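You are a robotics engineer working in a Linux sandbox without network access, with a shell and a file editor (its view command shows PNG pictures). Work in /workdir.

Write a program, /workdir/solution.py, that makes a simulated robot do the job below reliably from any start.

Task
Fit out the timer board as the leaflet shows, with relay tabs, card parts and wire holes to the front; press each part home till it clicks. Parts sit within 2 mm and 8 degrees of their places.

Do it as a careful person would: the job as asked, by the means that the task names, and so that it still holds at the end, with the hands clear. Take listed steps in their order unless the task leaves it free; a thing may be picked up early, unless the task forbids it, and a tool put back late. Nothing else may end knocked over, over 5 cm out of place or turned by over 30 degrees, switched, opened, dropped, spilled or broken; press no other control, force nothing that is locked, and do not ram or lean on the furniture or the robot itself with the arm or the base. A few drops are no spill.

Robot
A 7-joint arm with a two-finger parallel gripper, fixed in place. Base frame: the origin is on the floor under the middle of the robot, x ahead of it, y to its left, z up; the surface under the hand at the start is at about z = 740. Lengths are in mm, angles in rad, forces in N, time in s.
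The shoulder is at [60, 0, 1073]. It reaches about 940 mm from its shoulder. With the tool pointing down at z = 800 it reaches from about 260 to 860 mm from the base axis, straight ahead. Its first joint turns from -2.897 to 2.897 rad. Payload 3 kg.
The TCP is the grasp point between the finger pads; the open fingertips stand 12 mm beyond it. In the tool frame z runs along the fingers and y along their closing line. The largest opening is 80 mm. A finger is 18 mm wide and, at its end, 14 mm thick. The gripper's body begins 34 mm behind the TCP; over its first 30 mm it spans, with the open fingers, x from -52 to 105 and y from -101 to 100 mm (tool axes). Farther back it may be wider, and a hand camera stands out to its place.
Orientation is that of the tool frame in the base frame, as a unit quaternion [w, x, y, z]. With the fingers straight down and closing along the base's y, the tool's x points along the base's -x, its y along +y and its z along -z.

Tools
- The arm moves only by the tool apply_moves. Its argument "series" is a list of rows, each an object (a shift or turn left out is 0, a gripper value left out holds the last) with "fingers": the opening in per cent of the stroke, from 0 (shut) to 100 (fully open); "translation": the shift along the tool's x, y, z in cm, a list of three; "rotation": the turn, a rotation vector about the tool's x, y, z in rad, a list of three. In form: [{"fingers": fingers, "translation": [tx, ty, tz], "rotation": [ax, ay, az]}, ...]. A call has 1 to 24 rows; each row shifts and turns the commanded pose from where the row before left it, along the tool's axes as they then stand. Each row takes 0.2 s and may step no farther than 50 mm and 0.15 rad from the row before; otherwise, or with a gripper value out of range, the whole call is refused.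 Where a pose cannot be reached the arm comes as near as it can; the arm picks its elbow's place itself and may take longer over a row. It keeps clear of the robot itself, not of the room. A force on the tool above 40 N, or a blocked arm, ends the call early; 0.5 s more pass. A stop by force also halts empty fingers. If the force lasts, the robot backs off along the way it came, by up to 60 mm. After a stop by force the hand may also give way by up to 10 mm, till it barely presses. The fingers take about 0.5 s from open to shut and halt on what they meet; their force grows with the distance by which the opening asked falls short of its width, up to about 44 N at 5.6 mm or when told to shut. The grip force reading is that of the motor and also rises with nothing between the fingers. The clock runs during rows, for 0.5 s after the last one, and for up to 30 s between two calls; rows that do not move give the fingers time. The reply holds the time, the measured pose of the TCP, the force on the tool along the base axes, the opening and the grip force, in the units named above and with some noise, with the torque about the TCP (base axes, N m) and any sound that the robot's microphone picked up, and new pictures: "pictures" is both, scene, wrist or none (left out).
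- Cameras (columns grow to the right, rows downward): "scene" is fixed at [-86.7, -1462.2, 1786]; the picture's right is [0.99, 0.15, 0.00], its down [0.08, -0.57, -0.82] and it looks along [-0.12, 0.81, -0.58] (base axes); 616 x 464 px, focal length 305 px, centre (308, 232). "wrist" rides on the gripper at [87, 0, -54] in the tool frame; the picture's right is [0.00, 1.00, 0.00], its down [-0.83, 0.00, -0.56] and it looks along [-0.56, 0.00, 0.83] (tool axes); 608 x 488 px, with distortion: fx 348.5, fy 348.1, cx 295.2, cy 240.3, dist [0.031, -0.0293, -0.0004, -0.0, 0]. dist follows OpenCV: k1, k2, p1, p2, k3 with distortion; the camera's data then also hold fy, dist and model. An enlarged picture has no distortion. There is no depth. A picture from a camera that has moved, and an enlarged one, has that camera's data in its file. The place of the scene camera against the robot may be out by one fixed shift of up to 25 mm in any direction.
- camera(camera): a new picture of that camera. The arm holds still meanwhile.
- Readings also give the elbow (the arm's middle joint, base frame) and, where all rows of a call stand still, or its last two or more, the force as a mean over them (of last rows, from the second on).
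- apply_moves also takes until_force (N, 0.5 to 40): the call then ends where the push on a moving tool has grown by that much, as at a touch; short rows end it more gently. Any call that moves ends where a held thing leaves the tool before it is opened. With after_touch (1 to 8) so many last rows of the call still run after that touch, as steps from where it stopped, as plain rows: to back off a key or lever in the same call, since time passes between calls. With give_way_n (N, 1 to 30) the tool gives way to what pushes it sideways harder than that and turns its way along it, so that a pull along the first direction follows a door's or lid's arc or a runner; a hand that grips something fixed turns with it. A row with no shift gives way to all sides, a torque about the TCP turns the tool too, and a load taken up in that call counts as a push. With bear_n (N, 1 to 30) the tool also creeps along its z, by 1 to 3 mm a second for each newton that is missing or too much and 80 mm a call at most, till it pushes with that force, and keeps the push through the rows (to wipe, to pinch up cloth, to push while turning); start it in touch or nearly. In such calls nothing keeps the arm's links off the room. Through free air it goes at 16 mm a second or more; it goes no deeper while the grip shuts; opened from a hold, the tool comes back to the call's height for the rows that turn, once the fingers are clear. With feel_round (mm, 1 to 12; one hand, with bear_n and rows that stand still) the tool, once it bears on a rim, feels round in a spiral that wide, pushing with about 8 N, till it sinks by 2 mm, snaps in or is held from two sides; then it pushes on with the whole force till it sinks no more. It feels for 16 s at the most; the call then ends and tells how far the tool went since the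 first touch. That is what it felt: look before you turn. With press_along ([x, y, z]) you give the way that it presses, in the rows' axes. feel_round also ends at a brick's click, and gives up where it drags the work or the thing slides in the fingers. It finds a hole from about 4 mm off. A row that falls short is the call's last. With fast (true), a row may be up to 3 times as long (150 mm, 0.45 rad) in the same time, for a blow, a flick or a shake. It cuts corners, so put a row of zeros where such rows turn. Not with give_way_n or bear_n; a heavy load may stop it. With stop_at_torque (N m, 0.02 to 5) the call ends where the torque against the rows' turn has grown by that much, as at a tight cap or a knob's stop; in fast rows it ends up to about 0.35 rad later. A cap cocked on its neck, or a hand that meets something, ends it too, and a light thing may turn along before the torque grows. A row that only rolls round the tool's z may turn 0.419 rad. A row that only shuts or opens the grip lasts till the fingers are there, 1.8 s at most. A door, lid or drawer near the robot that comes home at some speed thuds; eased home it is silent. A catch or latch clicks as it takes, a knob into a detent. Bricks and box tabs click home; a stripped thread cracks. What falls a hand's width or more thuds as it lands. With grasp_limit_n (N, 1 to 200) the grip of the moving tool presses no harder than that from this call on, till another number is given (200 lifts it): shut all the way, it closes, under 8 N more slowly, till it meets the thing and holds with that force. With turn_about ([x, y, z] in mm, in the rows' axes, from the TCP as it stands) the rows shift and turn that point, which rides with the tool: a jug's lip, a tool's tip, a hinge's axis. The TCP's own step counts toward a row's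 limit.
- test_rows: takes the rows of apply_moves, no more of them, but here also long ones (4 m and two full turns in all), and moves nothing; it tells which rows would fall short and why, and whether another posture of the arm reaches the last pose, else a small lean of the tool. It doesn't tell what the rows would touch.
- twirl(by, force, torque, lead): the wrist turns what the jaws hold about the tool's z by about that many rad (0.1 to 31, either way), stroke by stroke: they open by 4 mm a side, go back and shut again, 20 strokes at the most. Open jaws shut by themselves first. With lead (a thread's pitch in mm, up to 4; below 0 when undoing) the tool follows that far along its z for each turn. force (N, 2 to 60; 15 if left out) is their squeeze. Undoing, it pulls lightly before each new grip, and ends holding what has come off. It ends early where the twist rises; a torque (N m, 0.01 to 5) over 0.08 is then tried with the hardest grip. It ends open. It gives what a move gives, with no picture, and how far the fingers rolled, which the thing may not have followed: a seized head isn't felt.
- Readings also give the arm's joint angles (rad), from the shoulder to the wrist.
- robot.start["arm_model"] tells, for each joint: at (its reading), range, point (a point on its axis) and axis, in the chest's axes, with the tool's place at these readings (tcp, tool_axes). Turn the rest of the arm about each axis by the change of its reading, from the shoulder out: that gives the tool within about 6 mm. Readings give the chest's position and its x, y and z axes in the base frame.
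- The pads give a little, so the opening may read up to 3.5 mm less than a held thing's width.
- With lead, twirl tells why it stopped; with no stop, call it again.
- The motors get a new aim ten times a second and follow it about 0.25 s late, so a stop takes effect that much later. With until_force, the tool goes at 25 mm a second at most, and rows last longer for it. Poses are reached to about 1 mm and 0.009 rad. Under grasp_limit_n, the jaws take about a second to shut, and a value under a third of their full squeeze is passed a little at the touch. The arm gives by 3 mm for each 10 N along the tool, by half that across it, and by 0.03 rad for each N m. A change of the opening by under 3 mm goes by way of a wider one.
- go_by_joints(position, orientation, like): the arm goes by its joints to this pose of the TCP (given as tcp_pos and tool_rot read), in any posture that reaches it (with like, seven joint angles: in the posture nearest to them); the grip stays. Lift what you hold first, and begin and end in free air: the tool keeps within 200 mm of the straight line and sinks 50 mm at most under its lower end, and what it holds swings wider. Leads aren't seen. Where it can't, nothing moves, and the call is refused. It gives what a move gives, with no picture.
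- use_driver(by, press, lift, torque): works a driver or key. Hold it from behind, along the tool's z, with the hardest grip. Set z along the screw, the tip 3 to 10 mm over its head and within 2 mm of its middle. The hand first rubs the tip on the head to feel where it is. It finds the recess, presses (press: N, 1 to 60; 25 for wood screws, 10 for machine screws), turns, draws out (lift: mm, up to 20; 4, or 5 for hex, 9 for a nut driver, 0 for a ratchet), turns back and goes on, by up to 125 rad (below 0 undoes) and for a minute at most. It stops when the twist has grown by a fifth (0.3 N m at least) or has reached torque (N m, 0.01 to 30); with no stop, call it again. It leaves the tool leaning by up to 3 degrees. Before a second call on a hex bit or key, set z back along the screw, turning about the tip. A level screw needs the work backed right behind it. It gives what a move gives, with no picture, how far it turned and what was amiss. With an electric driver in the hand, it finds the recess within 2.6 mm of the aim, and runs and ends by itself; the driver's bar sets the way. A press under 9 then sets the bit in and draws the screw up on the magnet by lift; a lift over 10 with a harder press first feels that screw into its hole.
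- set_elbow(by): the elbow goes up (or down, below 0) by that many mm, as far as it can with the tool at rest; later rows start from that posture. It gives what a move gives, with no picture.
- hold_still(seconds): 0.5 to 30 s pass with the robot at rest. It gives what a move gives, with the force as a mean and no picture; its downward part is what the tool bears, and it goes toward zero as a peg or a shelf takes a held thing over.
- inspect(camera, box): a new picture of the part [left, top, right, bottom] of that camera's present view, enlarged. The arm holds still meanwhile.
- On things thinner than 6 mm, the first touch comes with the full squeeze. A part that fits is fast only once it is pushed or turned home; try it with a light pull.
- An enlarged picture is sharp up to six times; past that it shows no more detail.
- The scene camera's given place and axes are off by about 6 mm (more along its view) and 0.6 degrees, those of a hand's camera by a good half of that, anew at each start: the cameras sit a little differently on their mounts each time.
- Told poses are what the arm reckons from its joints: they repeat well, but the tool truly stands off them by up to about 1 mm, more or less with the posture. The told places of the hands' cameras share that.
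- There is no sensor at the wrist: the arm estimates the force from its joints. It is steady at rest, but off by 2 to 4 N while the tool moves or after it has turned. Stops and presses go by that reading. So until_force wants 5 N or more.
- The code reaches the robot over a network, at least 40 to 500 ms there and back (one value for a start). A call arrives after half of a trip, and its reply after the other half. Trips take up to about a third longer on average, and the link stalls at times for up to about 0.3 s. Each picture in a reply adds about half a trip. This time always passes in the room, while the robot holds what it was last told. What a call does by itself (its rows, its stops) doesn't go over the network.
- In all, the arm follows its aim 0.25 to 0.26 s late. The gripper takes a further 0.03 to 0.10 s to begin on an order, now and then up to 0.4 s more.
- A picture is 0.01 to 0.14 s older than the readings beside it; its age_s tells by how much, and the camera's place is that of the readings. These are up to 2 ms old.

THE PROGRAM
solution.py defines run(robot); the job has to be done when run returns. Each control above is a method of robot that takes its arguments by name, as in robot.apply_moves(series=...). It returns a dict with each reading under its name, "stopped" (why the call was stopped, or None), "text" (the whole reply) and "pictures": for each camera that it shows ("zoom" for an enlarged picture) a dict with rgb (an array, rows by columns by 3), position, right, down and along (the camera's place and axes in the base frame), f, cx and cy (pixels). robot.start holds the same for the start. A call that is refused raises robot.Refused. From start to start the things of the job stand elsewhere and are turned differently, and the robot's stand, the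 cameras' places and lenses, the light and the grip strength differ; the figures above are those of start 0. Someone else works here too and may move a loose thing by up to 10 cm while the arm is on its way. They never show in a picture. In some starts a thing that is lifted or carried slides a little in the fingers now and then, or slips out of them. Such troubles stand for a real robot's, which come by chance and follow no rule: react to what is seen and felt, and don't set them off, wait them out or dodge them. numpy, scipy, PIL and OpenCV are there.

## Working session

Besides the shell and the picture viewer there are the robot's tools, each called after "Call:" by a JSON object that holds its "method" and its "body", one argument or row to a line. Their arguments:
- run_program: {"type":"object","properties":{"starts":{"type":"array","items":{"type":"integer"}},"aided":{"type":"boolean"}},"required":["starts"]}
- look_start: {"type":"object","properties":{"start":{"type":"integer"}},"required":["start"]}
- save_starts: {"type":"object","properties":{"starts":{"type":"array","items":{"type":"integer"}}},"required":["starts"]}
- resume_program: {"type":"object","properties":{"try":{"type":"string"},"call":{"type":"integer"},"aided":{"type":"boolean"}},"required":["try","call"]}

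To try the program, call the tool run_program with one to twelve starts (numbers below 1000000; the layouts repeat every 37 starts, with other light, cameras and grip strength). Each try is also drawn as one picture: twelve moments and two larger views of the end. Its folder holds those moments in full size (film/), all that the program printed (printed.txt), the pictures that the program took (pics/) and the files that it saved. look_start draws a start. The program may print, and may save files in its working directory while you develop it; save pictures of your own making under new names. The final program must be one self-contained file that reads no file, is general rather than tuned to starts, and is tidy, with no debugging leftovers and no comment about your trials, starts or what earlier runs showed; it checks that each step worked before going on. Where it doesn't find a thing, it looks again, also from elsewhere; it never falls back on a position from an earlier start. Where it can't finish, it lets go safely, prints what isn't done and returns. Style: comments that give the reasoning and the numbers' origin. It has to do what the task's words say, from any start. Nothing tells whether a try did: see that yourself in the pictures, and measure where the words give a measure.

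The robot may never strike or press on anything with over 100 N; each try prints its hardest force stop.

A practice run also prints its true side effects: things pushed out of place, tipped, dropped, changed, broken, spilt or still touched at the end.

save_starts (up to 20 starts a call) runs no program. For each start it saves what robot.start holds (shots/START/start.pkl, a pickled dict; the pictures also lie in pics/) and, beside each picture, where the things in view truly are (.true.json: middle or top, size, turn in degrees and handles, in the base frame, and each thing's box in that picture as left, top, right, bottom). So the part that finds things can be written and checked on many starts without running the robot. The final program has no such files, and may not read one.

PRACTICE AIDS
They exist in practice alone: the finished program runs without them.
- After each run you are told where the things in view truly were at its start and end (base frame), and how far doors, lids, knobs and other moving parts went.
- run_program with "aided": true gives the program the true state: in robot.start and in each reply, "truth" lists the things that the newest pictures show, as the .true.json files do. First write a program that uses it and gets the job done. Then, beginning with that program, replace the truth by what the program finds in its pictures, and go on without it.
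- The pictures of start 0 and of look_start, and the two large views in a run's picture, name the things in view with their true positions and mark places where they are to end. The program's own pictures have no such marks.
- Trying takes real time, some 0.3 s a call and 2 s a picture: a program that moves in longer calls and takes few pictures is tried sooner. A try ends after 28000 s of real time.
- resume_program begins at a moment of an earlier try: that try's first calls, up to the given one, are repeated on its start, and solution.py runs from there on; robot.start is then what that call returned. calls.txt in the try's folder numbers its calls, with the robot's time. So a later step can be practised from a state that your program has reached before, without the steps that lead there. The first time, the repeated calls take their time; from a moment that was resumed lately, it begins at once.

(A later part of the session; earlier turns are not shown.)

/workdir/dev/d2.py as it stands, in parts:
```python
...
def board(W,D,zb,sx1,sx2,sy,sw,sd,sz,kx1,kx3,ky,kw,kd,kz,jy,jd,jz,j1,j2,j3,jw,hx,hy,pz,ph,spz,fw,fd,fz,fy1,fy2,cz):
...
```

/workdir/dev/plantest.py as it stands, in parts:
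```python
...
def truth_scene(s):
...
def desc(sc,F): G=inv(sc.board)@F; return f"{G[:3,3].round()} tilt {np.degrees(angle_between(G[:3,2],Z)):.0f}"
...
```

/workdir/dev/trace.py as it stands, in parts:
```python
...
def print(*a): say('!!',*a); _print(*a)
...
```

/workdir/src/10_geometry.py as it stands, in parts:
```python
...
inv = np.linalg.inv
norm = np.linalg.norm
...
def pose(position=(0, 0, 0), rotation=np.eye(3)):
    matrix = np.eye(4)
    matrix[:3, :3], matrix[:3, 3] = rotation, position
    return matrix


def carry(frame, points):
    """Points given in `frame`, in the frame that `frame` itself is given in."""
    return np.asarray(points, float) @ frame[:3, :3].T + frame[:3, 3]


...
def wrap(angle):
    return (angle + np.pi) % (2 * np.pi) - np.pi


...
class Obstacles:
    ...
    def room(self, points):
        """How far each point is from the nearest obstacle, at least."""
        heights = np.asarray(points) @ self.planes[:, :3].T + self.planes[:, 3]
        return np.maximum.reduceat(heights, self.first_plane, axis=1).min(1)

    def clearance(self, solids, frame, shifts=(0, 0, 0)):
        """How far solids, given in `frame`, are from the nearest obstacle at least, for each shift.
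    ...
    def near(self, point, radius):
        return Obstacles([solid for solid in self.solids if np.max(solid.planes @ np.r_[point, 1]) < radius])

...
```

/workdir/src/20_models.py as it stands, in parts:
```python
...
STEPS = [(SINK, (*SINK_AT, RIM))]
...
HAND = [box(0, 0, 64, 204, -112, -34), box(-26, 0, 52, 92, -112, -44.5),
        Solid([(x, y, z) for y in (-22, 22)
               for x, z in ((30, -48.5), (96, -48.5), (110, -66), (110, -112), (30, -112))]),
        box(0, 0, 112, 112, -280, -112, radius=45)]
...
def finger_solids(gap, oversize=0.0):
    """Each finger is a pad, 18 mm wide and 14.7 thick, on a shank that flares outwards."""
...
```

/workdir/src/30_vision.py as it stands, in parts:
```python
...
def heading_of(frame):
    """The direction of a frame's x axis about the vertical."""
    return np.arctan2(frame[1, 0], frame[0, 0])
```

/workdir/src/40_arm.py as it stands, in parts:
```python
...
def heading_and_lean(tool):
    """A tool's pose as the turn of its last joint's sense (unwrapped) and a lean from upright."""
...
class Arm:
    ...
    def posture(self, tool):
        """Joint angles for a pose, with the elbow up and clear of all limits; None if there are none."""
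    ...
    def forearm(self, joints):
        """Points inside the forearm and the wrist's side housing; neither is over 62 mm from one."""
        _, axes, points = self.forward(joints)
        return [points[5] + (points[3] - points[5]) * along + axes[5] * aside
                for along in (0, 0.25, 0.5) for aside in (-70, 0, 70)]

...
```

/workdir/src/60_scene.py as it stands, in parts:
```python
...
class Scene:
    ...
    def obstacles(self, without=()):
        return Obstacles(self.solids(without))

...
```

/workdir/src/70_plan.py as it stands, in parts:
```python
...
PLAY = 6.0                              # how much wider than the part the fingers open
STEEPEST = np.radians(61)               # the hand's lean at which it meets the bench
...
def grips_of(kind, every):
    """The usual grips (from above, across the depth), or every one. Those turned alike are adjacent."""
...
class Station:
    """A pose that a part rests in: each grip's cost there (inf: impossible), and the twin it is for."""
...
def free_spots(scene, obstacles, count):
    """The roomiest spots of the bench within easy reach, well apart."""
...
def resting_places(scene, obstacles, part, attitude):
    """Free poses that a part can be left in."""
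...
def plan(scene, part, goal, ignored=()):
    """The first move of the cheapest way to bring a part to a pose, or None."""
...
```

```bash
cd /workdir && cat src/30_vision.py dev/load.py dev/trace.py dev/rec.py
```

```text
# ---------------------------------------------------------------------------------------------
# Pictures, and fitting the models' outlines to them
# ---------------------------------------------------------------------------------------------
# Each colour's lead over the others, as weights of red, green and blue. Divided by the
# brightness it is the same on lit and shaded faces, and near zero on anything grey.
# "lime" sets the terminal blocks off from the board's bluer green as well.
HUES = {"green": (-1, 1.4, -0.4), "lime": (1.4, 1.3, -2.7), "blue": (-1, 0, 1), "yellow": (0.4, 0.6, -1),
        "orange": (1, -0.3, -0.7), "red": (1, -0.6, -0.4), "purple": (0.45, -1.5, 1.05)}
# The parts' places on the colour wheel, in degrees. Each holds to about 5; the board is at 146.
HUE_ANGLES = {"red": 1, "orange": 22, "yellow": 45, "lime": 126, "blue": 220, "purple": 261}


def tone_of(rgb, tone):
    """How strongly colours show a tone; a clear edge is a step of 0.2 or more."""
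    if tone.startswith("not "):
        return -tone_of(rgb, tone[4:])
    bright = rgb.mean(-1)
    if tone in HUES:
        return rgb @ np.float32(HUES[tone]) / (bright + 25) / 2
    return np.log(bright + 25) * (-1 if tone == "dark" else 1)


class Camera:
    """What calibration adds to the told data of the wrist camera, and its colour cast."""

    def __init__(self):
        self.mount, self.lens, self.gains = np.eye(4), 1.0, np.ones(3, np.float32)


class Shot:
    """One undistorted wrist picture. `frame` is the camera's pose: x right, y down, z ahead."""

    def __init__(self, picture, camera, tool, gap):
        self.camera, self.tool, self.gap = camera, tool, gap
        self.raw, self.told_f = picture["rgb"], picture["f"]
        self.centre = np.array([picture["cx"], picture["cy"]])
        if "dist" in picture:
            lens = np.array([[self.told_f, 0, self.centre[0]],
                             [0, picture["fy"], self.centre[1]], [0, 0, 1]])
            square = lens.copy()
            square[1, 1] = self.told_f
            maps = cv2.initUndistortRectifyMap(lens, np.array(picture["dist"], float), None, square,
                                               self.raw.shape[1::-1], cv2.CV_32FC1)
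            self.raw = cv2.remap(self.raw, *maps, cv2.INTER_LINEAR, borderMode=cv2.BORDER_REPLICATE)
        axes = np.stack([picture["right"], picture["down"], picture["along"]], 1)
        self.told = pose(picture["position"], Rotation.from_matrix(axes).as_matrix())
        self.size = np.array(self.raw.shape[1::-1])

    @property
    def rgb(self):
        return cv2.GaussianBlur(self.raw.astype(np.float32), (0, 0), 0.6) * self.camera.gains

    @property
    def frame(self):
        return self.told @ self.camera.mount

    @property
    def eye(self):
        return self.frame[:3, 3]

    @property
    def f(self):
        return self.told_f * self.camera.lens

    def project(self, points):
        seen = carry(inv(self.frame), points)
        return seen[..., :2] / np.maximum(seen[..., 2:], 5.0) * self.f + self.centre

    def rays(self, pixels):
        flat = (np.asarray(pixels, float) - self.centre) / self.f
        return np.concatenate([flat, np.ones_like(flat[..., :1])], -1) @ self.frame[:3, :3].T

    def on_level(self, pixels, z):
        rays = self.rays(pixels)
        return self.eye + rays * ((z - self.eye[2]) / rays[..., 2:])

    def inside(self, pixels, margin=0):
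        return np.all((pixels >= margin) & (pixels <= self.size - 1 - margin), -1)

    def scale(self, point):
        """Pixels per mm at a point."""
        return self.f / max(carry(inv(self.frame), point)[2], 5.0)

    def fingers(self):
        return moved(finger_solids(round(self.gap, 1), 0.6), self.tool)

    def cover(self, solids, grow=0):
        """The mask of the pixels that solids cover, grown by some pixels."""
        mask = np.zeros(self.raw.shape[:2], np.uint8)
        for solid in solids:
            hull = cv2.convexHull(np.int32(self.project(solid.corners).clip(-3e4, 3e4) * 8))
            cv2.fillConvexPoly(mask, hull, 1, shift=3)
        if grow:
            mask = cv2.dilate(mask, cv2.getStructuringElement(cv2.MORPH_ELLIPSE, (2 * grow + 1,) * 2))
        return mask > 0


def colour_patches(shot, hue, hidden):
    """The patches of a part's colour outside a mask, each as an array of its pixels."""
    angle, saturation, value = cv2.split(cv2.cvtColor(shot.rgb / 255, cv2.COLOR_RGB2HSV))
    mask = (abs((angle - HUE_ANGLES[hue] + 180) % 360 - 180) < 10.5) & (saturation > 0.27) & (value > 0.08)
    mask = cv2.morphologyEx(np.uint8(mask & ~hidden), cv2.MORPH_OPEN, np.ones((3, 3)))
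    count, labels = cv2.connectedComponents(cv2.morphologyEx(mask, cv2.MORPH_CLOSE, np.ones((5, 5))))
    rows, columns = np.nonzero(labels)
    pixels, labels = np.c_[columns, rows], labels[rows, columns]
    return [pixels[labels == label] for label in range(1, count)]


def outline_points(shot, solids, blockers, spacing=5):
    """Points on the visible outlines of solids: places, outward picture normals and tones."""
    eye, points, normals, owners = shot.eye, [], [], []
    for number, solid in enumerate(solids):
        if solid.tone is None:
            continue
        if solid.facing is not None and angle_between(solid.facing, eye - solid.corners[0]) > 1.35:
            continue
        flat = shot.project(solid.corners)
        if np.any(flat.max(0) < 0) or np.any(flat.min(0) > shot.size):
            continue
        hull = cv2.convexHull(np.float32(flat), returnPoints=False)[:, 0]
        sides = flat[np.roll(hull, -1)] - flat[hull]
        lengths = norm(sides, axis=1) + 1e-9
        ends = np.cumsum(lengths)
        count = int(np.clip(ends[-1] / spacing, 8, 400))
        along = (np.arange(count) + 0.5) * ends[-1] / count
        side = np.searchsorted(ends, along)
        left = ((ends[side] - along) / lengths[side])[:, None]
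        points.append(solid.corners[hull[side]] * left
                      + solid.corners[np.roll(hull, -1)[side]] * (1 - left))
        normals.append(sides[side, ::-1] * (1, -1) / lengths[side, None])
        owners += [number] * count
    if not points:
        return np.zeros((0, 3)), np.zeros((0, 2)), np.array([], str)
    points, normals, owners = np.vstack(points), np.vstack(normals), np.array(owners)
    tones = np.array([str(solid.tone) for solid in solids])[owners]
    pixels = shot.project(points)
    keep = shot.inside(pixels, 3)
    # Look just past each point: something nearer hides it, and its like behind it leaves no edge.
    beside = points + 0.25 * normals @ shot.frame[:3, :2].T
    nearer = 1 - 0.8 / norm(points - eye, axis=1)
    for number, solid in enumerate(list(solids) + list(blockers)):
        if solid.opaque:
            flat = shot.project(solid.corners)
            test = np.flatnonzero(keep & (owners != number)
                                  & np.all((pixels > flat.min(0) - 4) & (pixels < flat.max(0) + 4), 1))
            entry = solid.entry(eye, beside[test])
            alike = (tones[test] == solid.tone) & (solid.tone != "any")
            keep[test] = (entry > nearer[test]) & ~(alike & np.isfinite(entry))
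    return points[keep], normals[keep], tones[keep]


def find_edges(shot, rgb, points, normals, tones, reach):
    """Search `reach` pixels along each normal for the edge: its offset, and how clear it is (0..1)."""
    steps = np.arange(-np.ceil(reach) - 2, np.ceil(reach) + 2.1, 0.5)
    spots = np.float32(shot.project(points)[:, None] + normals[:, None] * steps[:, None])
    profile = cv2.remap(rgb, spots[..., 0], spots[..., 1], cv2.INTER_LINEAR,
                        borderMode=cv2.BORDER_REPLICATE)
    drop = np.zeros((len(points), len(steps) - 6))
    for tone in set(tones):
        level = tone_of(profile[tones == tone], tone)
        fall = level[:, :-6] - level[:, 6:]
        drop[tones == tone] = abs(fall) if tone == "any" else fall
    # The tone picks the edge, but the plain colour slope places it: that one isn't biased.
    slope = norm(profile[:, 2:-4] - profile[:, 4:-2], axis=2)
    clear = np.clip((drop - 0.03) / 0.17, 0, 1)
    offsets = steps[3:-3]
    peak = np.zeros_like(slope, bool)
    peak[:, 1:-1] = (slope[:, 1:-1] >= slope[:, :-2]) & (slope[:, 1:-1] > slope[:, 2:])
    merit = peak * np.sqrt(drop.clip(0)) * clear * np.exp(-0.5 * (offsets / reach) ** 2)
    best = merit.argmax(1).clip(1, len(offsets) - 2)
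    rows = np.arange(len(points))
    before, here, after = (slope[rows, best + k] for k in (-1, 0, 1))
    fine = 0.25 * (after - before) / np.maximum(2 * here - before - after, 1e-3)
    return offsets[best] + fine.clip(-0.25, 0.25), clear[rows, best] * (merit[rows, best] > 0)


def fit(shots, solids, place, spread, reaches, blockers=(), start=None):
    """Fit a model's outlines to pictures. Returns the parameters and the share of outline found.

    place(parameters, shot) gives the model's pose; `spread` holds each parameter's expected size,
    and `reaches` how far (mm) edges are looked for in each round. The last round only scores.
    """
    spread = np.asarray(spread, float)
    values = np.zeros(len(spread)) if start is None else np.array(start, float)
    pictures = [shot.rgb for shot in shots]
    hiding = [shot.fingers() + list(blockers) for shot in shots]
    for round_number, reach in enumerate(reaches):
        found, hits, total = [], 0.0, 0
        for shot, rgb, hidden_by in zip(shots, pictures, hiding):
            frame = place(values, shot)
            points, normals, tones = outline_points(shot, moved(solids, frame), hidden_by)
            if len(points) < 4:
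                continue
            pixels = max(reach * shot.scale(points.mean(0)), 1.2)
            offsets, clear = find_edges(shot, rgb, points, normals, tones, pixels)
            targets = shot.project(points) + normals * offsets[:, None]
            found.append((shot, carry(inv(frame), points), normals, targets, clear, pixels))
            hits, total = hits + np.sum(clear * (abs(offsets) < pixels)), total + len(points)
        if not found or round_number == len(reaches) - 1:
            return values, hits / max(total, 20)

        def misses(trial):
            """Softened, so that a wrongly picked edge counts little; the spreads as a prior."""
            parts = [trial / spread]
            for shot, points, normals, targets, clear, pixels in found:
                seen = shot.project(carry(place(trial, shot), points))
                miss = np.sum((seen - targets) * normals, 1) / (0.4 * pixels)
                parts.append(0.7 * clear * np.sign(miss) * np.sqrt(np.log1p(miss ** 2)))
            return np.concatenate(parts)

        values = least_squares(misses, values, x_scale=spread, method="lm", xtol=1e-3, ftol=1e-4,
                               max_nfev=8 * (len(values) + 1)).x


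def level_view(shot, image, grid, z):
    """An image of a shot as a map of the level z. `grid` is (frame, xs, ys): its cells' places."""
    frame, xs, ys = grid
    points = carry(frame, np.stack(np.broadcast_arrays(xs[None], ys[:, None], z), -1))
    pixels = np.float32(shot.project(points))
    return cv2.remap(image, pixels[..., 0], pixels[..., 1], cv2.INTER_LINEAR)


def match_outlines(shots, masks, levels, grid, headings, blur=1.0, count=1):
    """Search a whole map for a flat-lying thing by the directions of its edges.

    `levels` maps heights to the thing's outlines there, and `masks` tell which pixels of each shot
    count. Returns the best places as (score, pose); a perfect match scores about 1.
    """
    frame, xs, ys = grid
    cell, fields = xs[1] - xs[0], {}
    for z in levels:
        field, weight = 0, 0
        for shot, mask in zip(shots, masks):
            light = tone_of(shot.rgb, "light")
            finer = shot.scale(carry(frame, (xs.mean(), ys.mean(), z))) * cell
            if finer > 1.5:
                light = cv2.GaussianBlur(light, (0, 0), 0.4 * finer)
            light = level_view(shot, light, grid, z)
            valid = cv2.erode(level_view(shot, np.float32(mask), grid, z), np.ones((3, 3))) > 0.99
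            slope = cv2.Sobel(light, -1, 1, 0) + 1j * cv2.Sobel(light, -1, 0, 1)
            # Squaring doubles the angle, so it doesn't matter which side of an edge is brighter.
            field = field + valid * slope ** 2 / (abs(slope) ** 2 + 0.06)
            weight = weight + valid
        field = field / np.maximum(weight, 1)
        fields[z] = cv2.GaussianBlur(np.float32(np.dstack([field.real, field.imag])), (0, 0), blur)
    radius = int(max(norm(o, axis=1).max() for group in levels.values() for o in group) / cell) + 2
    best, best_heading = np.full((len(ys), len(xs)), -1.0), np.zeros((len(ys), len(xs)))
    for heading in headings:
        score, length = 0, 0
        for z, outlines in levels.items():
            pattern = np.zeros((2 * radius + 1, 2 * radius + 1), complex)
            for outline in outlines:
                ring = outline[cv2.convexHull(np.float32(outline), returnPoints=False)[:, 0]]
                ring = (ring @ (1, 1j)) * np.exp(1j * heading) / cell
                for a, b in zip(ring, np.roll(ring, -1)):
                    pieces = int(abs(b - a)) + 1
                    spots = a + (b - a) * (np.arange(pieces) + 0.5) / pieces + (radius + 0.5) * (1 + 1j)
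                    np.add.at(pattern, (spots.imag.astype(int), spots.real.astype(int)),
                              -(b - a) ** 2 / abs(b - a) / pieces)
                    length += abs(b - a)
            for layer, part in enumerate((pattern.real, pattern.imag)):
                score = score + cv2.filter2D(fields[z][..., layer], -1, np.float32(part),
                                             borderType=cv2.BORDER_CONSTANT)
        better = score / length > best
        best[better], best_heading[better] = (score / length)[better], heading
    places = []
    for _ in range(count):
        row, column = np.unravel_index(best.argmax(), best.shape)
        places.append((best[row, column],
                       frame @ pose((xs[column], ys[row], 0), turn(best_heading[row, column] * Z))))
        best[np.hypot(xs[None] - xs[column], ys[:, None] - ys[row]) < radius * cell] = -1
    return places


def grid_around(frame, width, depth, cell):
    return (frame, np.arange(-width / 2, width / 2 + cell, cell),
            np.arange(-depth / 2, depth / 2 + cell, cell))


def flat_outlines(solids):
    """The top outlines of a model's marked pieces, by height (to the nearest 2 mm or so)."""
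    levels = {}
    for solid in solids:
        if solid.tone:
            top = solid.corners[:, 2].max()
            z = next((z for z in levels if abs(z - top) < 2), top)
            levels.setdefault(z, []).append(solid.corners[:, :2])
    return levels


def heading_of(frame):
    """The direction of a frame's x axis about the vertical."""
    return np.arctan2(frame[1, 0], frame[0, 0])
import pickle,json,time,glob,sys
for _f in sorted(glob.glob('src/[1-9]*.py')): exec(compile(open(_f).read(),_f,'exec'))
np.set_printoptions(suppress=True,linewidth=170,precision=3)
def load(run):
    L=pickle.load(open(f'runs/{run}/log.pkl','rb'))
    for n,k,r in L:
        for p in r['pictures'].values(): p['rgb']=cv2.imdecode(p['rgb'],1)
    return L
class FakeRobot:
    def __init__(s,L): s.start=L[0][2]
def shots_of(L,cam=None):
    a=Arm(FakeRobot(L))
    if cam: a.camera=cam
    out=[]
    for n,k,r in L:
        a.take(r)
        if r['pictures']: a.shot.tag=r['tag']; a.shot.truth=r.get('truth'); out.append(a.shot)
    return a,out
def montage(ims,out,cols=4,w=400,flip=True):
    T=[]
    for im in ims:
        lab=None
        if isinstance(im,tuple): im,lab=im
        im=np.uint8(np.clip(im,0,255))
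        im=cv2.resize(im[::-1,::-1,::-1] if flip else im[...,::-1],(w,int(w*488/608)),interpolation=cv2.INTER_AREA)
        if lab: cv2.putText(im,lab,(4,16),0,0.5,(0,255,255),1)
        T.append(im)
    while len(T)%cols: T.append(T[0]*0)
    cv2.imwrite(out,np.vstack([np.hstack(T[i:i+cols]) for i in range(0,len(T),cols)]),[1,90])
def draw(shot,solids,im=None,col=(255,0,255),blockers=()):
    im=np.uint8(shot.rgb.clip(0,255)) if im is None else im
    p,n,t=outline_points(shot,solids,shot.fingers()+list(blockers),4)
    for u in shot.project(p): cv2.circle(im,tuple(np.int32(u*8)),6,col,-1,cv2.LINE_AA,3)
    return im
import os
def calibrated(run):
    """shots, board with a cached calibration"""
    L=load(run); a,S=shots_of(L); f=f'runs/{run}/cal.pkl'
    sv=[x for x in S if x.tag=='survey'][:3]
    if os.path.exists(f): a.camera.__dict__,board=pickle.load(open(f,'rb'))
    else:
        sh=sv[1]; c=sh.on_level(sh.centre,740); az=np.arctan2(c[1],c[0])-np.pi/2
        _,board=match_board(sh,c,500,2.5,az+np.radians(np.arange(-45,46,3)))
        measure_colour_cast(a.camera,sv,board)
        board=calibrate(a.camera,sv+[x for x in S if x.tag=='cal'],board); pickle.dump((a.camera.__dict__,board),open(f,'wb'))
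    return a,S,board
def scene_of(run):
    """scene (no parts) and shots of a traced run"""
    L=load(run); a,S=shots_of(L); f=f'runs/{run}/cal.pkl'
    sv=[x for x in S if x.tag=='survey'][:3]
    if os.path.exists(f): a.camera.__dict__,board,lf=pickle.load(open(f,'rb'))
    else:
        sh=sv[1]; c=sh.on_level(sh.centre,740); az=np.arctan2(c[1],c[0])-np.pi/2
        _,board=match_board(sh,c,500,2.5,az+np.radians(np.arange(-45,46,3)))
        measure_colour_cast(a.camera,sv,board)
        board=calibrate(a.camera,sv+[x for x in S if x.tag=='cal'],board); lf=find_leaflet(sv,board); pickle.dump((a.camera.__dict__,board,lf),open(f,'wb'))
    sc=Scene.__new__(Scene); sc.arm=a; sc.parts=[]; sc.held=None; sc.board=board; sc.leaflet=lf
    return sc,S,L


np.set_printoptions(suppress=True,linewidth=170,precision=1)
_T=[]; _R=[None]
def say(*a):
    _T.append(f"[{len(_R[0].log)-1}] "+' '.join(str(x) for x in a))
def _wrap(cls,name,tag=None,after=None):
    f=getattr(cls,name) if cls else globals()[name]
    def g(*a,**k):
        old=_R[0].tag
        if tag: _R[0].tag=tag(*a,**k) if callable(tag) else tag
        t=_time.process_time()
        try: r=f(*a,**k)
        finally: _R[0].tag=old
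        if after: after(r,_time.process_time()-t,*a,**k)
        return r
    if cls: setattr(cls,name,g)
    else: globals()[name]=g
_S=[None]
def _b(F): return carry(inv(_S[0].board),F)
def _d(F): G=inv(_S[0].board)@F; return f"{G[:3,3]} yaw {np.degrees(heading_of(G)):.0f} tilt {np.degrees(angle_between(G[:3,2],Z)):.0f}"
def _t(F): G=inv(_S[0].board)@F; h,l=heading_and_lean(F); return f"h {np.degrees(wrap(h-heading_of(_S[0].board))):.0f} lean {np.degrees(norm(l)):.0f}"
_wrap(Scene,'__init__',after=lambda r,t,s,a:_S.__setitem__(0,s))
_wrap(Scene,'get_bearings','cal',after=lambda r,t,s:say('bearings',s.board[:3,3],'leaflet',_d(s.leaflet),'parts',len(s.parts),'missing',[k.name for k in KINDS if s.missing(k)],f'cpu {t:.0f}'))
_wrap(Scene,'survey','survey')
_last=[0]
_wrap(Scene,'recognise',after=lambda r,t,*a:_last.__setitem__(0,_last[0]+[round(r[0],2)]))
def _ex(s,spot,kinds): _last[0]=[]; return 'examine '+kinds[0].name
_wrap(Scene,'examine',_ex,after=lambda r,t,s,spot,kinds:say('examine',kinds[0].hue or kinds[0].name,_last[0],(r.kind.name+' '+_d(r.frame)) if r else f'NOTHING at {_b(spot)}'))
_wrap(Job,'next_move',after=lambda r,t,*a:say('MOVE',r[0].kind.name,f'cost {r[1].cost:.1f}','final' if r[1].final else 'to '+_d(r[1].end),'w',r[1].grip.width,r[1].grip.tool[:3,3],'pick',_t(r[1].start@r[1].grip.tool),'put',_t(r[1].end@r[1].grip.tool),f'cpu {t:.0f}'))
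_fits=[]
_wrap(None,'fit',after=lambda r,t,*a,**k:_fits.append(r))
_wrap(Job,'pick',lambda s,p,m:'pick '+p.kind.name,after=lambda r,t,s,p,m:say('  picked',f'share {_fits[-1][1]:.2f}',_fits[-1][0][:3],'gap',s.arm.gap,'q',np.array(s.arm.reply['joint angles'])))
_h=[0]
def _ih(s,w): _h[0]=s.scene.in_hand; return 'hand '+s.scene.held.kind.name
_wrap(Job,'see_in_hand',_ih,after=lambda r,t,s,w:say('  in hand',[round(f[1],2) for f in _fits[-4:]],carry(s.scene.in_hand,s.scene.held.kind.middle)-carry(_h[0],s.scene.held.kind.middle),np.degrees(turn_vector(s.scene.in_hand@inv(_h[0])))))
def _ph(r,t,s,g,w):
    L=_R[0].log; j=[i for i in range(len(L)-8,len(L)) if L[i][1].get('until_force') in(9,20)]
    say('  HOME board',f'{_fits[-1][1]:.2f}',_fits[-1][0][:3],'F',L[j[-1]][2]['force'] if j else '',s.arm.sounds)
_wrap(Job,'press_home','press',after=_ph)
_print=print
def print(*a): say('!!',*a); _print(*a)
_run=run
def run(robot):
    _R[0]=robot=Recorder(robot); t=_time.process_time()
    try: _run(robot)
    finally:
        say('cpu',round(_time.process_time()-t)); robot.save(); open('trace.txt','w').write('\n'.join(_T)+'\n')
import pickle as _pickle, time as _time
class Recorder:
    def __init__(s,robot): s._r=robot; s.start=robot.start; s.Refused=robot.Refused; s.log=[('start',{},s._pack(robot.start))]; s.tag=None
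    def _pack(s,r):
        r=dict(r); r['pictures']={k:{**p,'rgb':cv2.imencode('.jpg',np.ascontiguousarray(p['rgb']),[cv2.IMWRITE_JPEG_QUALITY,97,cv2.IMWRITE_JPEG_SAMPLING_FACTOR,cv2.IMWRITE_JPEG_SAMPLING_FACTOR_444])[1]} for k,p in (r.get('pictures') or {}).items() if k!='scene'}
        r['tag']=getattr(s,'__dict__').get('tag'); return r
    def __getattr__(s,n):
        def f(**k):
            r=getattr(s._r,n)(**k); s.log.append((n,k,s._pack(r))); return r
        return f
    def save(s): _pickle.dump(s.log,open('log.pkl','wb'))
```

```bash
cd /workdir && cat > dev/why.py <<'EOF'
exec(open('dev/plantest.py').read().split("if __name__")[0])
def why(sc,part,frame=None,ign=()):
    kind=part.kind; obstacles=sc.obstacles([part,*ign]); grips=grips_of(kind,True); frame=part.frame if frame is None else frame
    middle = carry(frame, kind.middle)
    by_fingers, by_hand = obstacles.near(middle, 75), obstacles.near(middle, 280)
    rows=[]
    for _, group in itertools.groupby(range(len(grips)), key=lambda n: grips[n].tool[:3, :3].tobytes()):
        group = np.array(list(group)); base = grips[group[0]]
        shifts = carry(inv(base.tool), [grips[number].tool[:3, 3] for number in group])
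        for twin in kind.twins:
            tool = frame @ twin @ base.tool
            ln, roll = np.arccos(np.clip(-tool[2, 2], -1, 1)), abs(tool[2, 1])
            if ln > STEEPEST or roll > (0.6 if kind.round_about is None else 0.2): continue
            f = by_fingers.clearance(finger_solids(base.width + PLAY), tool, shifts); b = by_hand.clearance(HAND, tool, shifts)
            i=np.minimum(f-0.4,b-2).argmax(); j=sc.arm.posture(tool)
            fa=obstacles.room(sc.arm.forearm(j)).min() if j is not None else -99
            h,l=heading_and_lean(tool)
            rows.append((min(f[i]-.4,b[i]-2,fa-62),f"w {base.width} head {np.degrees(wrap(h-heading_of(sc.board))):.0f} lean {np.degrees(ln):.0f} z {(inv(sc.board)@tool)[:3,2].round(2)} fing {f[i]:.1f} body {b[i]:.1f} forearm {fa:.0f}"))
    for r in sorted(rows,key=first,reverse=True)[:4]: print('    ',r[1])
if __name__=='__main__':
  for a in sys.argv[1:]:
    s,name=a.split(':'); sc=truth_scene(int(s))
    L=inv(sc.board)@sc.leaflet
    for p in sc.parts:
        if name in p.kind.name:
            print(s,p.kind.name,desc(sc,p.frame),'yaw',round(np.degrees(heading_of(inv(sc.board)@p.frame))),'r',round(norm(p.middle[:2])),'in leaflet',carry(inv(sc.leaflet),p.middle).round(),'leaflet',L[:2,3].round(),round(np.degrees(heading_of(L))),'near',[(o.kind.name,(carry(inv(sc.board),o.middle)).round()[:2]) for o in sc.parts if o is not p and norm(o.middle-p.middle)<60])
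            why(sc,p)
EOF
T=500 ./py dev/why.py 5:long 6:long 8:short 10:short 12:medium 12:long 13:medium 21:short 29:long 30:short 30:long 31:short 32:short 19:long 14:medium 23:medium
```

```text
5 long terminal block [266. 133.  -0.] tilt 0 yaw -57 r 916 in leaflet [300. -19.  11.] leaflet [-34. 121.] 6 near []
     w 30.48 head 33 lean 30 z [ 0.42  0.27 -0.87] fing 6.8 body -24.2 forearm 112
     w 30.48 head -147 lean 30 z [ 0.42  0.27 -0.87] fing 6.8 body -24.2 forearm 112
     w 30.48 head 33 lean 35 z [ 0.48  0.31 -0.82] fing 11.6 body -24.3 forearm 97
     w 30.48 head -147 lean 35 z [ 0.48  0.31 -0.82] fing 11.6 body -24.3 forearm 97
6 long terminal block [-91.  89.  -0.] tilt 0 yaw -164 r 847 in leaflet [-91. -36.  11.] leaflet [  0. 125.] 0 near [('push pin', array([-104.,   44.]))]
     w 30.48 head 106 lean 5 z [-0.02  0.08 -1.  ] fing 2.9 body 12.6 forearm 165
     w 30.48 head 106 lean 10 z [-0.05  0.17 -0.98] fing 2.4 body 16.4 forearm 156
     w 30.48 head 106 lean 15 z [-0.07  0.25 -0.97] fing 1.8 body 18.6 forearm 147
     w 30.48 head -74 lean 15 z [-0.07  0.25 -0.97] fing 1.8 body 11.6 forearm 147
8 short terminal block [205. 122.  -0.] tilt 0 yaw 67 r 855 in leaflet [205.  -3.  11.] leaflet [  0. 125.] 0 near []
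     w 13 head -113 lean 45 z [ 0.28  0.65 -0.71] fing -3.5 body -1.2 forearm 71
     w 13 head -113 lean 40 z [ 0.25  0.59 -0.77] fing -3.5 body 0.7 forearm 84
     w 13 head -113 lean 35 z [ 0.22  0.53 -0.82] fing -3.8 body 6.8 forearm 99
     w 13 head 67 lean 30 z [ 0.2   0.46 -0.87] fing -4.0 body 3.6 forearm 115
10 short terminal block [-60. 104.  -0.] tilt 0 yaw -110 r 712 in leaflet [-80. -37.  11.] leaflet [ 19. 144.] 2 near []
     w 13 head 70 lean 10 z [ 0.06  0.16 -0.98] fing 9.5 body 10.6 forearm 151
     w 13 head -110 lean 15 z [ 0.09  0.24 -0.97] fing 8.1 body 13.9 forearm 139
     w 13 head 70 lean 15 z [ 0.09  0.24 -0.97] fing 8.1 body 15.4 forearm 139
     w 13 head -110 lean 20 z [ 0.12  0.32 -0.94] fing 6.9 body 14.7 forearm 125
12 medium terminal block [ -1. 118.  -0.] tilt 0 yaw 159 r 751 in leaflet [-1. -7. 11.] leaflet [ -0. 125.] 0 near []
     w 22.86 head -111 lean 30 z [ 0.18  0.47 -0.87] fing -1.4 body 1.6 forearm 98
     w 22.86 head -111 lean 25 z [ 0.15  0.39 -0.91] fing -1.7 body 6.1 forearm 111
     w 22.86 head -111 lean 20 z [ 0.12  0.32 -0.94] fing -1.9 body 2.3 forearm 126
     w 22.86 head 69 lean 20 z [ 0.12  0.32 -0.94] fing -1.9 body 2.3 forearm 126
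12 long terminal block [ 80. 111.  -0.] tilt 0 yaw -50 r 771 in leaflet [ 80. -14.  11.] leaflet [ -0. 125.] 0 near []
     w 13 head -50 lean 40 z [-0.41  0.49 -0.77] fing -8.7 body -6.0 forearm 119
     w 13 head -50 lean 35 z [-0.37  0.44 -0.82] fing -9.0 body -7.1 forearm 124
     w 13 head 130 lean 35 z [-0.37  0.44 -0.82] fing -7.6 body -8.8 forearm 124
     w 13 head 130 lean 30 z [-0.32  0.38 -0.87] fing -10.3 body -9.1 forearm 130
13 medium terminal block [130. 110.  -0.] tilt 0 yaw -80 r 880 in leaflet [130. -15.  11.] leaflet [ -0. 125.] 0 near [('long terminal block', array([177., 101.]))]
     w 13 head 100 lean 20 z [-0.06  0.34 -0.94] fing 5.2 body 13.3 forearm 144
     w 13 head 100 lean 10 z [-0.03  0.17 -0.98] fing 5.1 body 11.2 forearm 172
     w 13 head 100 lean 25 z [-0.07  0.42 -0.91] fing 4.8 body 7.1 forearm 128
     w 13 head 100 lean 15 z [-0.04  0.25 -0.97] fing 4.7 body 15.8 forearm 159
21 short terminal block [ 75. 114.  -0.] tilt 0 yaw 161 r 824 in leaflet [ 75. -11.  11.] leaflet [ -0. 125.] 0 near []
     w 15.24 head -109 lean 25 z [ 0.14  0.4  -0.91] fing 2.9 body 6.8 forearm 120
     w 15.24 head -109 lean 20 z [ 0.11  0.32 -0.94] fing 2.7 body 7.3 forearm 137
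     w 15.24 head 71 lean 20 z [ 0.11  0.32 -0.94] fing 2.7 body 5.7 forearm 137
     w 15.24 head 71 lean 15 z [ 0.08  0.24 -0.97] fing 2.5 body 3.8 forearm 152
29 long terminal block [289. 200.  -0.] tilt 0 yaw 122 r 895 in leaflet [289.  75.  11.] leaflet [ -0. 125.] 0 near []
     w 13 head -58 lean 55 z [-0.43  0.69 -0.57] fing 9.0 body 0.4 forearm 84
     w 13 head -58 lean 50 z [-0.41  0.65 -0.64] fing 3.4 body -2.6 forearm 95
     w 13 head -58 lean 45 z [-0.37  0.6  -0.71] fing 4.1 body -4.9 forearm 104
     w 13 head -58 lean 60 z [-0.46  0.73 -0.5 ] fing 9.1 body -5.6 forearm 72
30 short terminal block [137. 124.  -0.] tilt 0 yaw 79 r 832 in leaflet [137.  -1.  11.] leaflet [  0. 125.] 0 near []
     w 13 head -101 lean 30 z [ 0.1   0.49 -0.87] fing -2.0 body 1.2 forearm 108
     w 13 head -101 lean 25 z [ 0.08  0.41 -0.91] fing -2.3 body 7.9 forearm 124
     w 13 head 79 lean 20 z [ 0.07  0.34 -0.94] fing -2.5 body 3.0 forearm 140
     w 13 head -101 lean 20 z [ 0.07  0.34 -0.94] fing -2.5 body -0.2 forearm 140
30 long terminal block [203. 157.  -0.] tilt 0 yaw -51 r 887 in leaflet [203.  32.  11.] leaflet [  0. 125.] 0 near []
     w 13 head -51 lean 55 z [-0.52  0.64 -0.57] fing -18.6 body -7.6 forearm 88
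     w 13 head -51 lean 60 z [-0.55  0.67 -0.5 ] fing -18.9 body -3.1 forearm 77
     w 13 head 129 lean 55 z [-0.52  0.64 -0.57] fing -21.6 body -31.4 forearm 88
     w 13 head -51 lean 50 z [-0.48  0.6  -0.64] fing -18.8 body -31.4 forearm 99
31 short terminal block [203. 176.  -0.] tilt 0 yaw 126 r 870 in leaflet [203.  51.  11.] leaflet [ -0. 125.] 0 near []
     w 13 head -54 lean 60 z [-0.51  0.7  -0.5 ] fing -25.6 body -13.4 forearm 91
     w 13 head -54 lean 55 z [-0.48  0.66 -0.57] fing -26.4 body -19.6 forearm 97
     w 13 head 126 lean 55 z [-0.48  0.66 -0.57] fing -32.6 body -31.1 forearm 96
     w 13 head 126 lean 60 z [-0.51  0.7  -0.5 ] fing -34.7 body -37.6 forearm 89
32 short terminal block [-28. 102.  -0.] tilt 0 yaw -148 r 861 in leaflet [-28. -23.  11.] leaflet [  0. 125.] 0 near []
     w 15.24 head 122 lean 20 z [-0.18  0.29 -0.94] fing -0.5 body 0.3 forearm 136
     w 15.24 head 122 lean 15 z [-0.14  0.22 -0.97] fing -1.5 body -2.2 forearm 151
     w 15.24 head 122 lean 25 z [-0.22  0.36 -0.91] fing 4.1 body -2.9 forearm 121
     w 15.24 head 122 lean 10 z [-0.09  0.15 -0.98] fing -0.5 body -6.1 forearm 164
19 long terminal block [126.  21.   6.] tilt 0 yaw -78 r 762 in leaflet [ 126. -104.   17.] leaflet [ -0. 125.] 0 near []
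     w 30.48 head -168 lean 0 z [ 0.  0. -1.] fing -0.1 body 28.7 forearm 193
     w 30.48 head 12 lean 0 z [ 0.  0. -1.] fing -0.1 body 28.7 forearm 193
     w 30.48 head 12 lean 40 z [-0.63 -0.13 -0.77] fing -0.2 body 7.2 forearm 164
     w 30.48 head -168 lean 5 z [-0.09 -0.02 -1.  ] fing -0.2 body 28.1 forearm 191
14 medium terminal block [146.  42.   6.] tilt 90 yaw 72 r 714 in leaflet [ 141. -114.    6.] leaflet [ 14. 150.] 1 near []
     w 22.86 head 162 lean 0 z [-0. -0. -1.] fing 5.0 body 18.0 forearm 178
     w 22.86 head -18 lean 0 z [-0. -0. -1.] fing 5.0 body 18.0 forearm 178
     w 22.86 head 162 lean 5 z [-0.08  0.03 -1.  ] fing 4.7 body 21.8 forearm 179
     w 22.86 head -18 lean 5 z [-0.08  0.03 -1.  ] fing 4.7 body 21.8 forearm 179
23 medium terminal block [178. -79.   6.] tilt 90 yaw -95 r 684 in leaflet [ 167. -223.    6.] leaflet [ -0. 145.] 0 near []
     w 22.86 head -5 lean 0 z [ 0.  0. -1.] fing 5.0 body 25.1 forearm 178
     w 22.86 head 175 lean 0 z [ 0.  0. -1.] fing 5.0 body 23.3 forearm 178
     w 22.86 head -5 lean 5 z [-0.09  0.01 -1.  ] fing 4.7 body 24.2 forearm 177
     w 22.86 head 175 lean 5 z [-0.09  0.01 -1.  ] fing 4.7 body 24.2 forearm 177
```

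```bash
cd /workdir && ls shots/29 shots/29/pics; cat shots/29/pics/000_scene.true.json | head -c 5000
```

```text
shots/29:
pics
start.pkl

shots/29/pics:
000_scene.json
000_scene.png
000_scene.true.json
000_wrist.json
000_wrist.png
000_wrist.true.json
{"time_s": 0.0, "things": [{"name": "finned heat sink", "centre": [484.0, -234.0, 753.0], "size": [76.0, 36.0, 26.0], "yaw": -92.0, "tilt": 0, "foot_top_z": [740.0, 766.0], "box": [478, 245, 491, 255]}, {"name": "orange push pin", "centre": [470.0, 141.0, 751.0], "size": [13.0, 13.0, 23.0], "yaw": 12.0, "tilt": 0, "foot_top_z": [740.0, 763.0]}, {"name": "orange push pin", "centre": [452.0, 227.0, 751.0], "size": [13.0, 13.0, 23.0], "yaw": 96.0, "tilt": 0, "foot_top_z": [740.0, 763.0]}, {"name": "red display card", "centre": [600.0, 135.0, 770.0], "size": [56.0, 7.0, 50.0], "yaw": -90.0, "tilt": 4, "foot_top_z": [745.0, 795.0], "box": [463, 204, 469, 213]}, {"name": "purple logic card", "centre": [651.0, 135.0, 770.0], "size": [56.0, 5.0, 50.0], "yaw": -90.0, "tilt": 3, "foot_top_z": [745.0, 795.0], "box": [469, 204, 476, 213]}, {"name": "cartridge fuse", "centre": [657.0, -332.0, 756.0], "size": [38.0, 10.0, 10.0], "yaw": -90.0, "tilt": 11, "foot_top_z": [750.0, 762.0]}, {"name": "cartridge fuse", "centre": [619.0, -332.0, 756.0], "size": [38.0, 10.0, 10.0], "yaw": -90.0, "tilt": 11, "foot_top_z": [750.0, 762.0]}, {"name": "blue relay", "centre": [486.0, 87.0, 761.0], "size": [22.0, 28.0, 41.0], "yaw": 54.0, "tilt": 0, "foot_top_z": [740.0, 781.0]}, {"name": "yellow relay", "centre": [461.0, -120.0, 761.0], "size": [22.0, 28.0, 41.0], "yaw": -3.0, "tilt": 0, "foot_top_z": [740.0, 781.0], "box": [467, 232, 474, 240]}, {"name": "blue relay", "centre": [469.0, -53.0, 761.0], "size": [22.0, 28.0, 41.0], "yaw": -120.0, "tilt":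 0, "foot_top_z": [740.0, 781.0], "box": [462, 226, 468, 233]}, {"name": "long terminal block", "centre": [806.0, -389.0, 751.0], "size": [30.0, 13.0, 23.0], "yaw": 32.0, "tilt": 0, "foot_top_z": [740.0, 763.0]}]}
```

```bash
cd /workdir && cat > dev/why2.py <<'EOF'
exec(open('dev/why.py').read().split("if __name__=='__main__':\n  for a")[0])
for a in sys.argv[1:]:
    s,name=a.split(':'); sc=truth_scene(int(s))
    for kind,seat in STEPS:
        ps=[p for p in sc.parts if p.kind is kind and not p.seated]
        if not ps: continue
        p=ps[0]; goal=sc.board@pose(seat)
        if name in kind.name:
            print(s,kind.name,desc(sc,p.frame),'board',sc.board[:2,3].round(),round(np.degrees(heading_of(sc.board))))
            why(sc,p); print('  goal'); why(sc,p,goal)
            ob=sc.obstacles([p]); g=grips_of(kind,True)
            st=Station(sc.arm,ob,kind,p.frame,g); en=Station(sc.arm,ob,kind,goal,g)
            print('  start',np.isfinite(st.costs).sum(),'end',np.isfinite(en.costs).sum(),'spots',free_spots(sc,ob,2))
            for fr in resting_places(sc,ob,p,'upright'):
                m=Station(sc.arm,ob,kind,fr,g); print('   ',desc(sc,fr),np.isfinite(m.costs+st.costs).sum(),np.isfinite(m.costs+en.costs).sum())
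            print(plan(sc,p,goal))
            break
        p.frame=goal; p.seated=True
EOF
T=500 ./py dev/why2.py 6:long 10:short 13:medium 14:medium 23:medium 21:short
```

```text
6 long terminal block [-91.  89.  -0.] tilt 0 board [640. 429.] -45
     w 30.48 head 106 lean 5 z [-0.02  0.08 -1.  ] fing 2.9 body -2.9 forearm 148
     w 30.48 head -74 lean 5 z [-0.02  0.08 -1.  ] fing 0.4 body -5.4 forearm 148
     w 30.48 head -74 lean 10 z [-0.05  0.17 -0.98] fing 2.4 body -8.0 forearm 136
     w 30.48 head 106 lean 10 z [-0.05  0.17 -0.98] fing 1.5 body -8.0 forearm 136
  goal
     w 13 head 0 lean 0 z [ 0.  0. -1.] fing 6.0 body 10.0 forearm 185
     w 30.48 head 90 lean 0 z [ 0.  0. -1.] fing 6.0 body 18.8 forearm 185
     w 13 head -180 lean 0 z [ 0.  0. -1.] fing 6.0 body 10.0 forearm 185
     w 30.48 head -90 lean 0 z [ 0.  0. -1.] fing 6.0 body 18.8 forearm 185
  start 0 end 717 spots [array([-350., -150.,    0.]), array([-120., -150.,    0.])]
    [-350. -150.   -0.] tilt 0 0 658
    [-350. -150.   -0.] tilt 0 0 672
    [-350. -150.   -0.] tilt 0 0 604
    [-350. -150.   -0.] tilt 0 0 597
    [-120. -150.   -0.] tilt 0 0 569
    [-120. -150.   -0.] tilt 0 0 552
    [-120. -150.   -0.] tilt 0 0 573
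    [-120. -150.   -0.] tilt 0 0 597
None
10 short terminal block [-60. 104.  -0.] tilt 0 board [499. 358.] -45
     w 13 head 70 lean 15 z [-0.09 -0.24 -0.97] fing 4.6 body -4.4 forearm 168
     w 13 head 70 lean 10 z [-0.06 -0.16 -0.98] fing 5.1 body -6.2 forearm 166
     w 13 head 70 lean 5 z [-0.03 -0.08 -1.  ] fing 8.9 body -6.6 forearm 163
     w 13 head 70 lean 0 z [ 0.  0. -1.] fing 10.1 body -7.7 forearm 158
  goal
     w 13 head 0 lean 0 z [ 0.  0. -1.] fing 6.0 body 10.0 forearm 187
     w 15.24 head 90 lean 0 z [ 0.  0. -1.] fing 6.0 body 18.8 forearm 187
     w 13 head -180 lean 0 z [ 0.  0. -1.] fing 6.0 body 10.0 forearm 187
     w 15.24 head -90 lean 0 z [ 0.  0. -1.] fing 6.0 body 18.8 forearm 187
  start 0 end 624 spots [array([-350., -150.,    0.]), array([-350.,  -30.,    0.])]
    [-350. -150.   -0.] tilt 0 0 558
    [-350. -150.   -0.] tilt 0 0 535
    [-350. -150.   -0.] tilt 0 0 518
    [-350. -150.   -0.] tilt 0 0 512
    [-350.  -30.   -0.] tilt 0 0 558
    [-350.  -30.   -0.] tilt 0 0 539
    [-350.  -30.   -0.] tilt 0 0 508
    [-350.  -30.   -0.] tilt 0 0 504
None
13 medium terminal block [130. 110.  -0.] tilt 0 board [640. 358.] -45
     w 13 head 100 lean 10 z [-0.03  0.17 -0.98] fing 1.0 body 1.4 forearm 142
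     w 13 head 100 lean 15 z [-0.04  0.25 -0.97] fing 0.2 body -2.6 forearm 133
     w 13 head 100 lean 20 z [-0.06  0.34 -0.94] fing 3.8 body -6.2 forearm 123
     w 13 head 100 lean 25 z [-0.07  0.42 -0.91] fing 4.8 body -9.9 forearm 107
  goal
     w 13 head 0 lean 0 z [ 0.  0. -1.] fing 6.0 body 10.0 forearm 183
     w 13 head -180 lean 0 z [ 0.  0. -1.] fing 6.0 body 10.0 forearm 183
     w 13 head 0 lean 5 z [ 0.09 -0.   -1.  ] fing 5.7 body 7.5 forearm 180
     w 13 head 0 lean 5 z [-0.09  0.   -1.  ] fing 5.7 body 7.5 forearm 183
  start 0 end 286 spots [array([-350., -150.,    0.]), array([-350.,  -30.,    0.])]
    [-350. -150.   -0.] tilt 0 0 217
    [-350. -150.   -0.] tilt 0 0 286
    [-350. -150.   -0.] tilt 0 0 227
    [-350. -150.   -0.] tilt 0 0 286
    [-350.  -30.   -0.] tilt 0 0 232
    [-350.  -30.   -0.] tilt 0 0 286
    [-350.  -30.   -0.] tilt 0 0 242
    [-350.  -30.   -0.] tilt 0 0 286
None
14 medium terminal block [146.  42.   6.] tilt 90 board [534. 322.] -45
     w 22.86 head 162 lean 0 z [-0. -0. -1.] fing 5.0 body 8.3 forearm 150
     w 22.86 head -18 lean 0 z [-0. -0. -1.] fing 5.0 body 11.6 forearm 150
     w 22.86 head 162 lean 5 z [-0.08  0.03 -1.  ] fing 4.7 body 13.5 forearm 150
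     w 22.86 head -18 lean 5 z [-0.08  0.03 -1.  ] fing 4.7 body 17.5 forearm 150
  goal
     w 13 head 0 lean 0 z [ 0.  0. -1.] fing 6.0 body 10.0 forearm 187
     w 13 head -180 lean 0 z [ 0.  0. -1.] fing 6.0 body 10.0 forearm 187
     w 13 head 0 lean 5 z [ 0.09 -0.   -1.  ] fing 5.7 body 7.5 forearm 181
     w 13 head 0 lean 5 z [-0.09  0.   -1.  ] fing 5.7 body 7.5 forearm 183
  start 114 end 262 spots [array([-350., -140.,    0.]), array([-350.,  -30.,    0.])]
    [-350. -140.   -0.] tilt 0 0 217
    [-350. -140.   -0.] tilt 0 0 262
    [-350. -140.   -0.] tilt 0 0 203
    [-350. -140.   -0.] tilt 0 0 262
    [-350.  -30.   -0.] tilt 0 0 217
    [-350.  -30.   -0.] tilt 0 0 262
    [-350.  -30.   -0.] tilt 0 0 203
    [-350.  -30.   -0.] tilt 0 0 262
None
23 medium terminal block [178. -79.   6.] tilt 90 board [605. 322.] -45
     w 22.86 head -5 lean 0 z [ 0.  0. -1.] fing 5.0 body 25.8 forearm 158
     w 22.86 head 175 lean 0 z [ 0.  0. -1.] fing 5.0 body 23.3 forearm 158
     w 22.86 head -5 lean 5 z [-0.09  0.01 -1.  ] fing 4.7 body 24.2 forearm 161
     w 22.86 head 175 lean 5 z [-0.09  0.01 -1.  ] fing 4.7 body 24.2 forearm 161
  goal
     w 13 head 0 lean 0 z [ 0.  0. -1.] fing 6.0 body 10.0 forearm 182
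     w 13 head -180 lean 0 z [ 0.  0. -1.] fing 6.0 body 10.0 forearm 182
     w 13 head 0 lean 5 z [ 0.09 -0.   -1.  ] fing 5.7 body 7.5 forearm 180
     w 13 head 0 lean 5 z [-0.09  0.   -1.  ] fing 5.7 body 7.5 forearm 183
  start 210 end 277 spots [array([-350., -150.,    0.]), array([-350.,  -30.,    0.])]
    [-350. -150.   -0.] tilt 0 0 217
    [-350. -150.   -0.] tilt 0 0 277
    [-350. -150.   -0.] tilt 0 0 218
    [-350. -150.   -0.] tilt 0 0 277
    [-350.  -30.   -0.] tilt 0 0 232
    [-350.  -30.   -0.] tilt 0 0 277
    [-350.  -30.   -0.] tilt 0 0 233
    [-350.  -30.   -0.] tilt 0 0 277
None
21 short terminal block [ 75. 114.  -0.] tilt 0 board [499. 499.] -45
     w 15.24 head 71 lean 10 z [ 0.06  0.16 -0.98] fing 2.3 body -0.4 forearm 137
     w 15.24 head -109 lean 15 z [ 0.08  0.24 -0.97] fing 2.5 body -1.8 forearm 123
     w 15.24 head 71 lean 15 z [ 0.08  0.24 -0.97] fing -3.4 body -2.5 forearm 123
     w 15.24 head -109 lean 20 z [ 0.11  0.32 -0.94] fing -2.5 body -3.2 forearm 108
  goal
     w 13 head 0 lean 0 z [ 0.  0. -1.] fing 6.0 body 10.0 forearm 179
     w 15.24 head 90 lean 0 z [ 0.  0. -1.] fing 6.0 body 18.8 forearm 179
     w 13 head -180 lean 0 z [ 0.  0. -1.] fing 6.0 body 10.0 forearm 179
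     w 15.24 head -90 lean 0 z [ 0.  0. -1.] fing 6.0 body 18.8 forearm 179
  start 0 end 650 spots [array([-350., -150.,    0.]), array([-120., -150.,    0.])]
    [-350. -150.   -0.] tilt 0 0 569
    [-350. -150.   -0.] tilt 0 0 541
    [-350. -150.   -0.] tilt 0 0 524
    [-350. -150.   -0.] tilt 0 0 487
    [-120. -150.   -0.] tilt 0 0 577
    [-120. -150.   -0.] tilt 0 0 535
    [-120. -150.   -0.] tilt 0 0 497
    [-120. -150.   -0.] tilt 0 0 515
None
```

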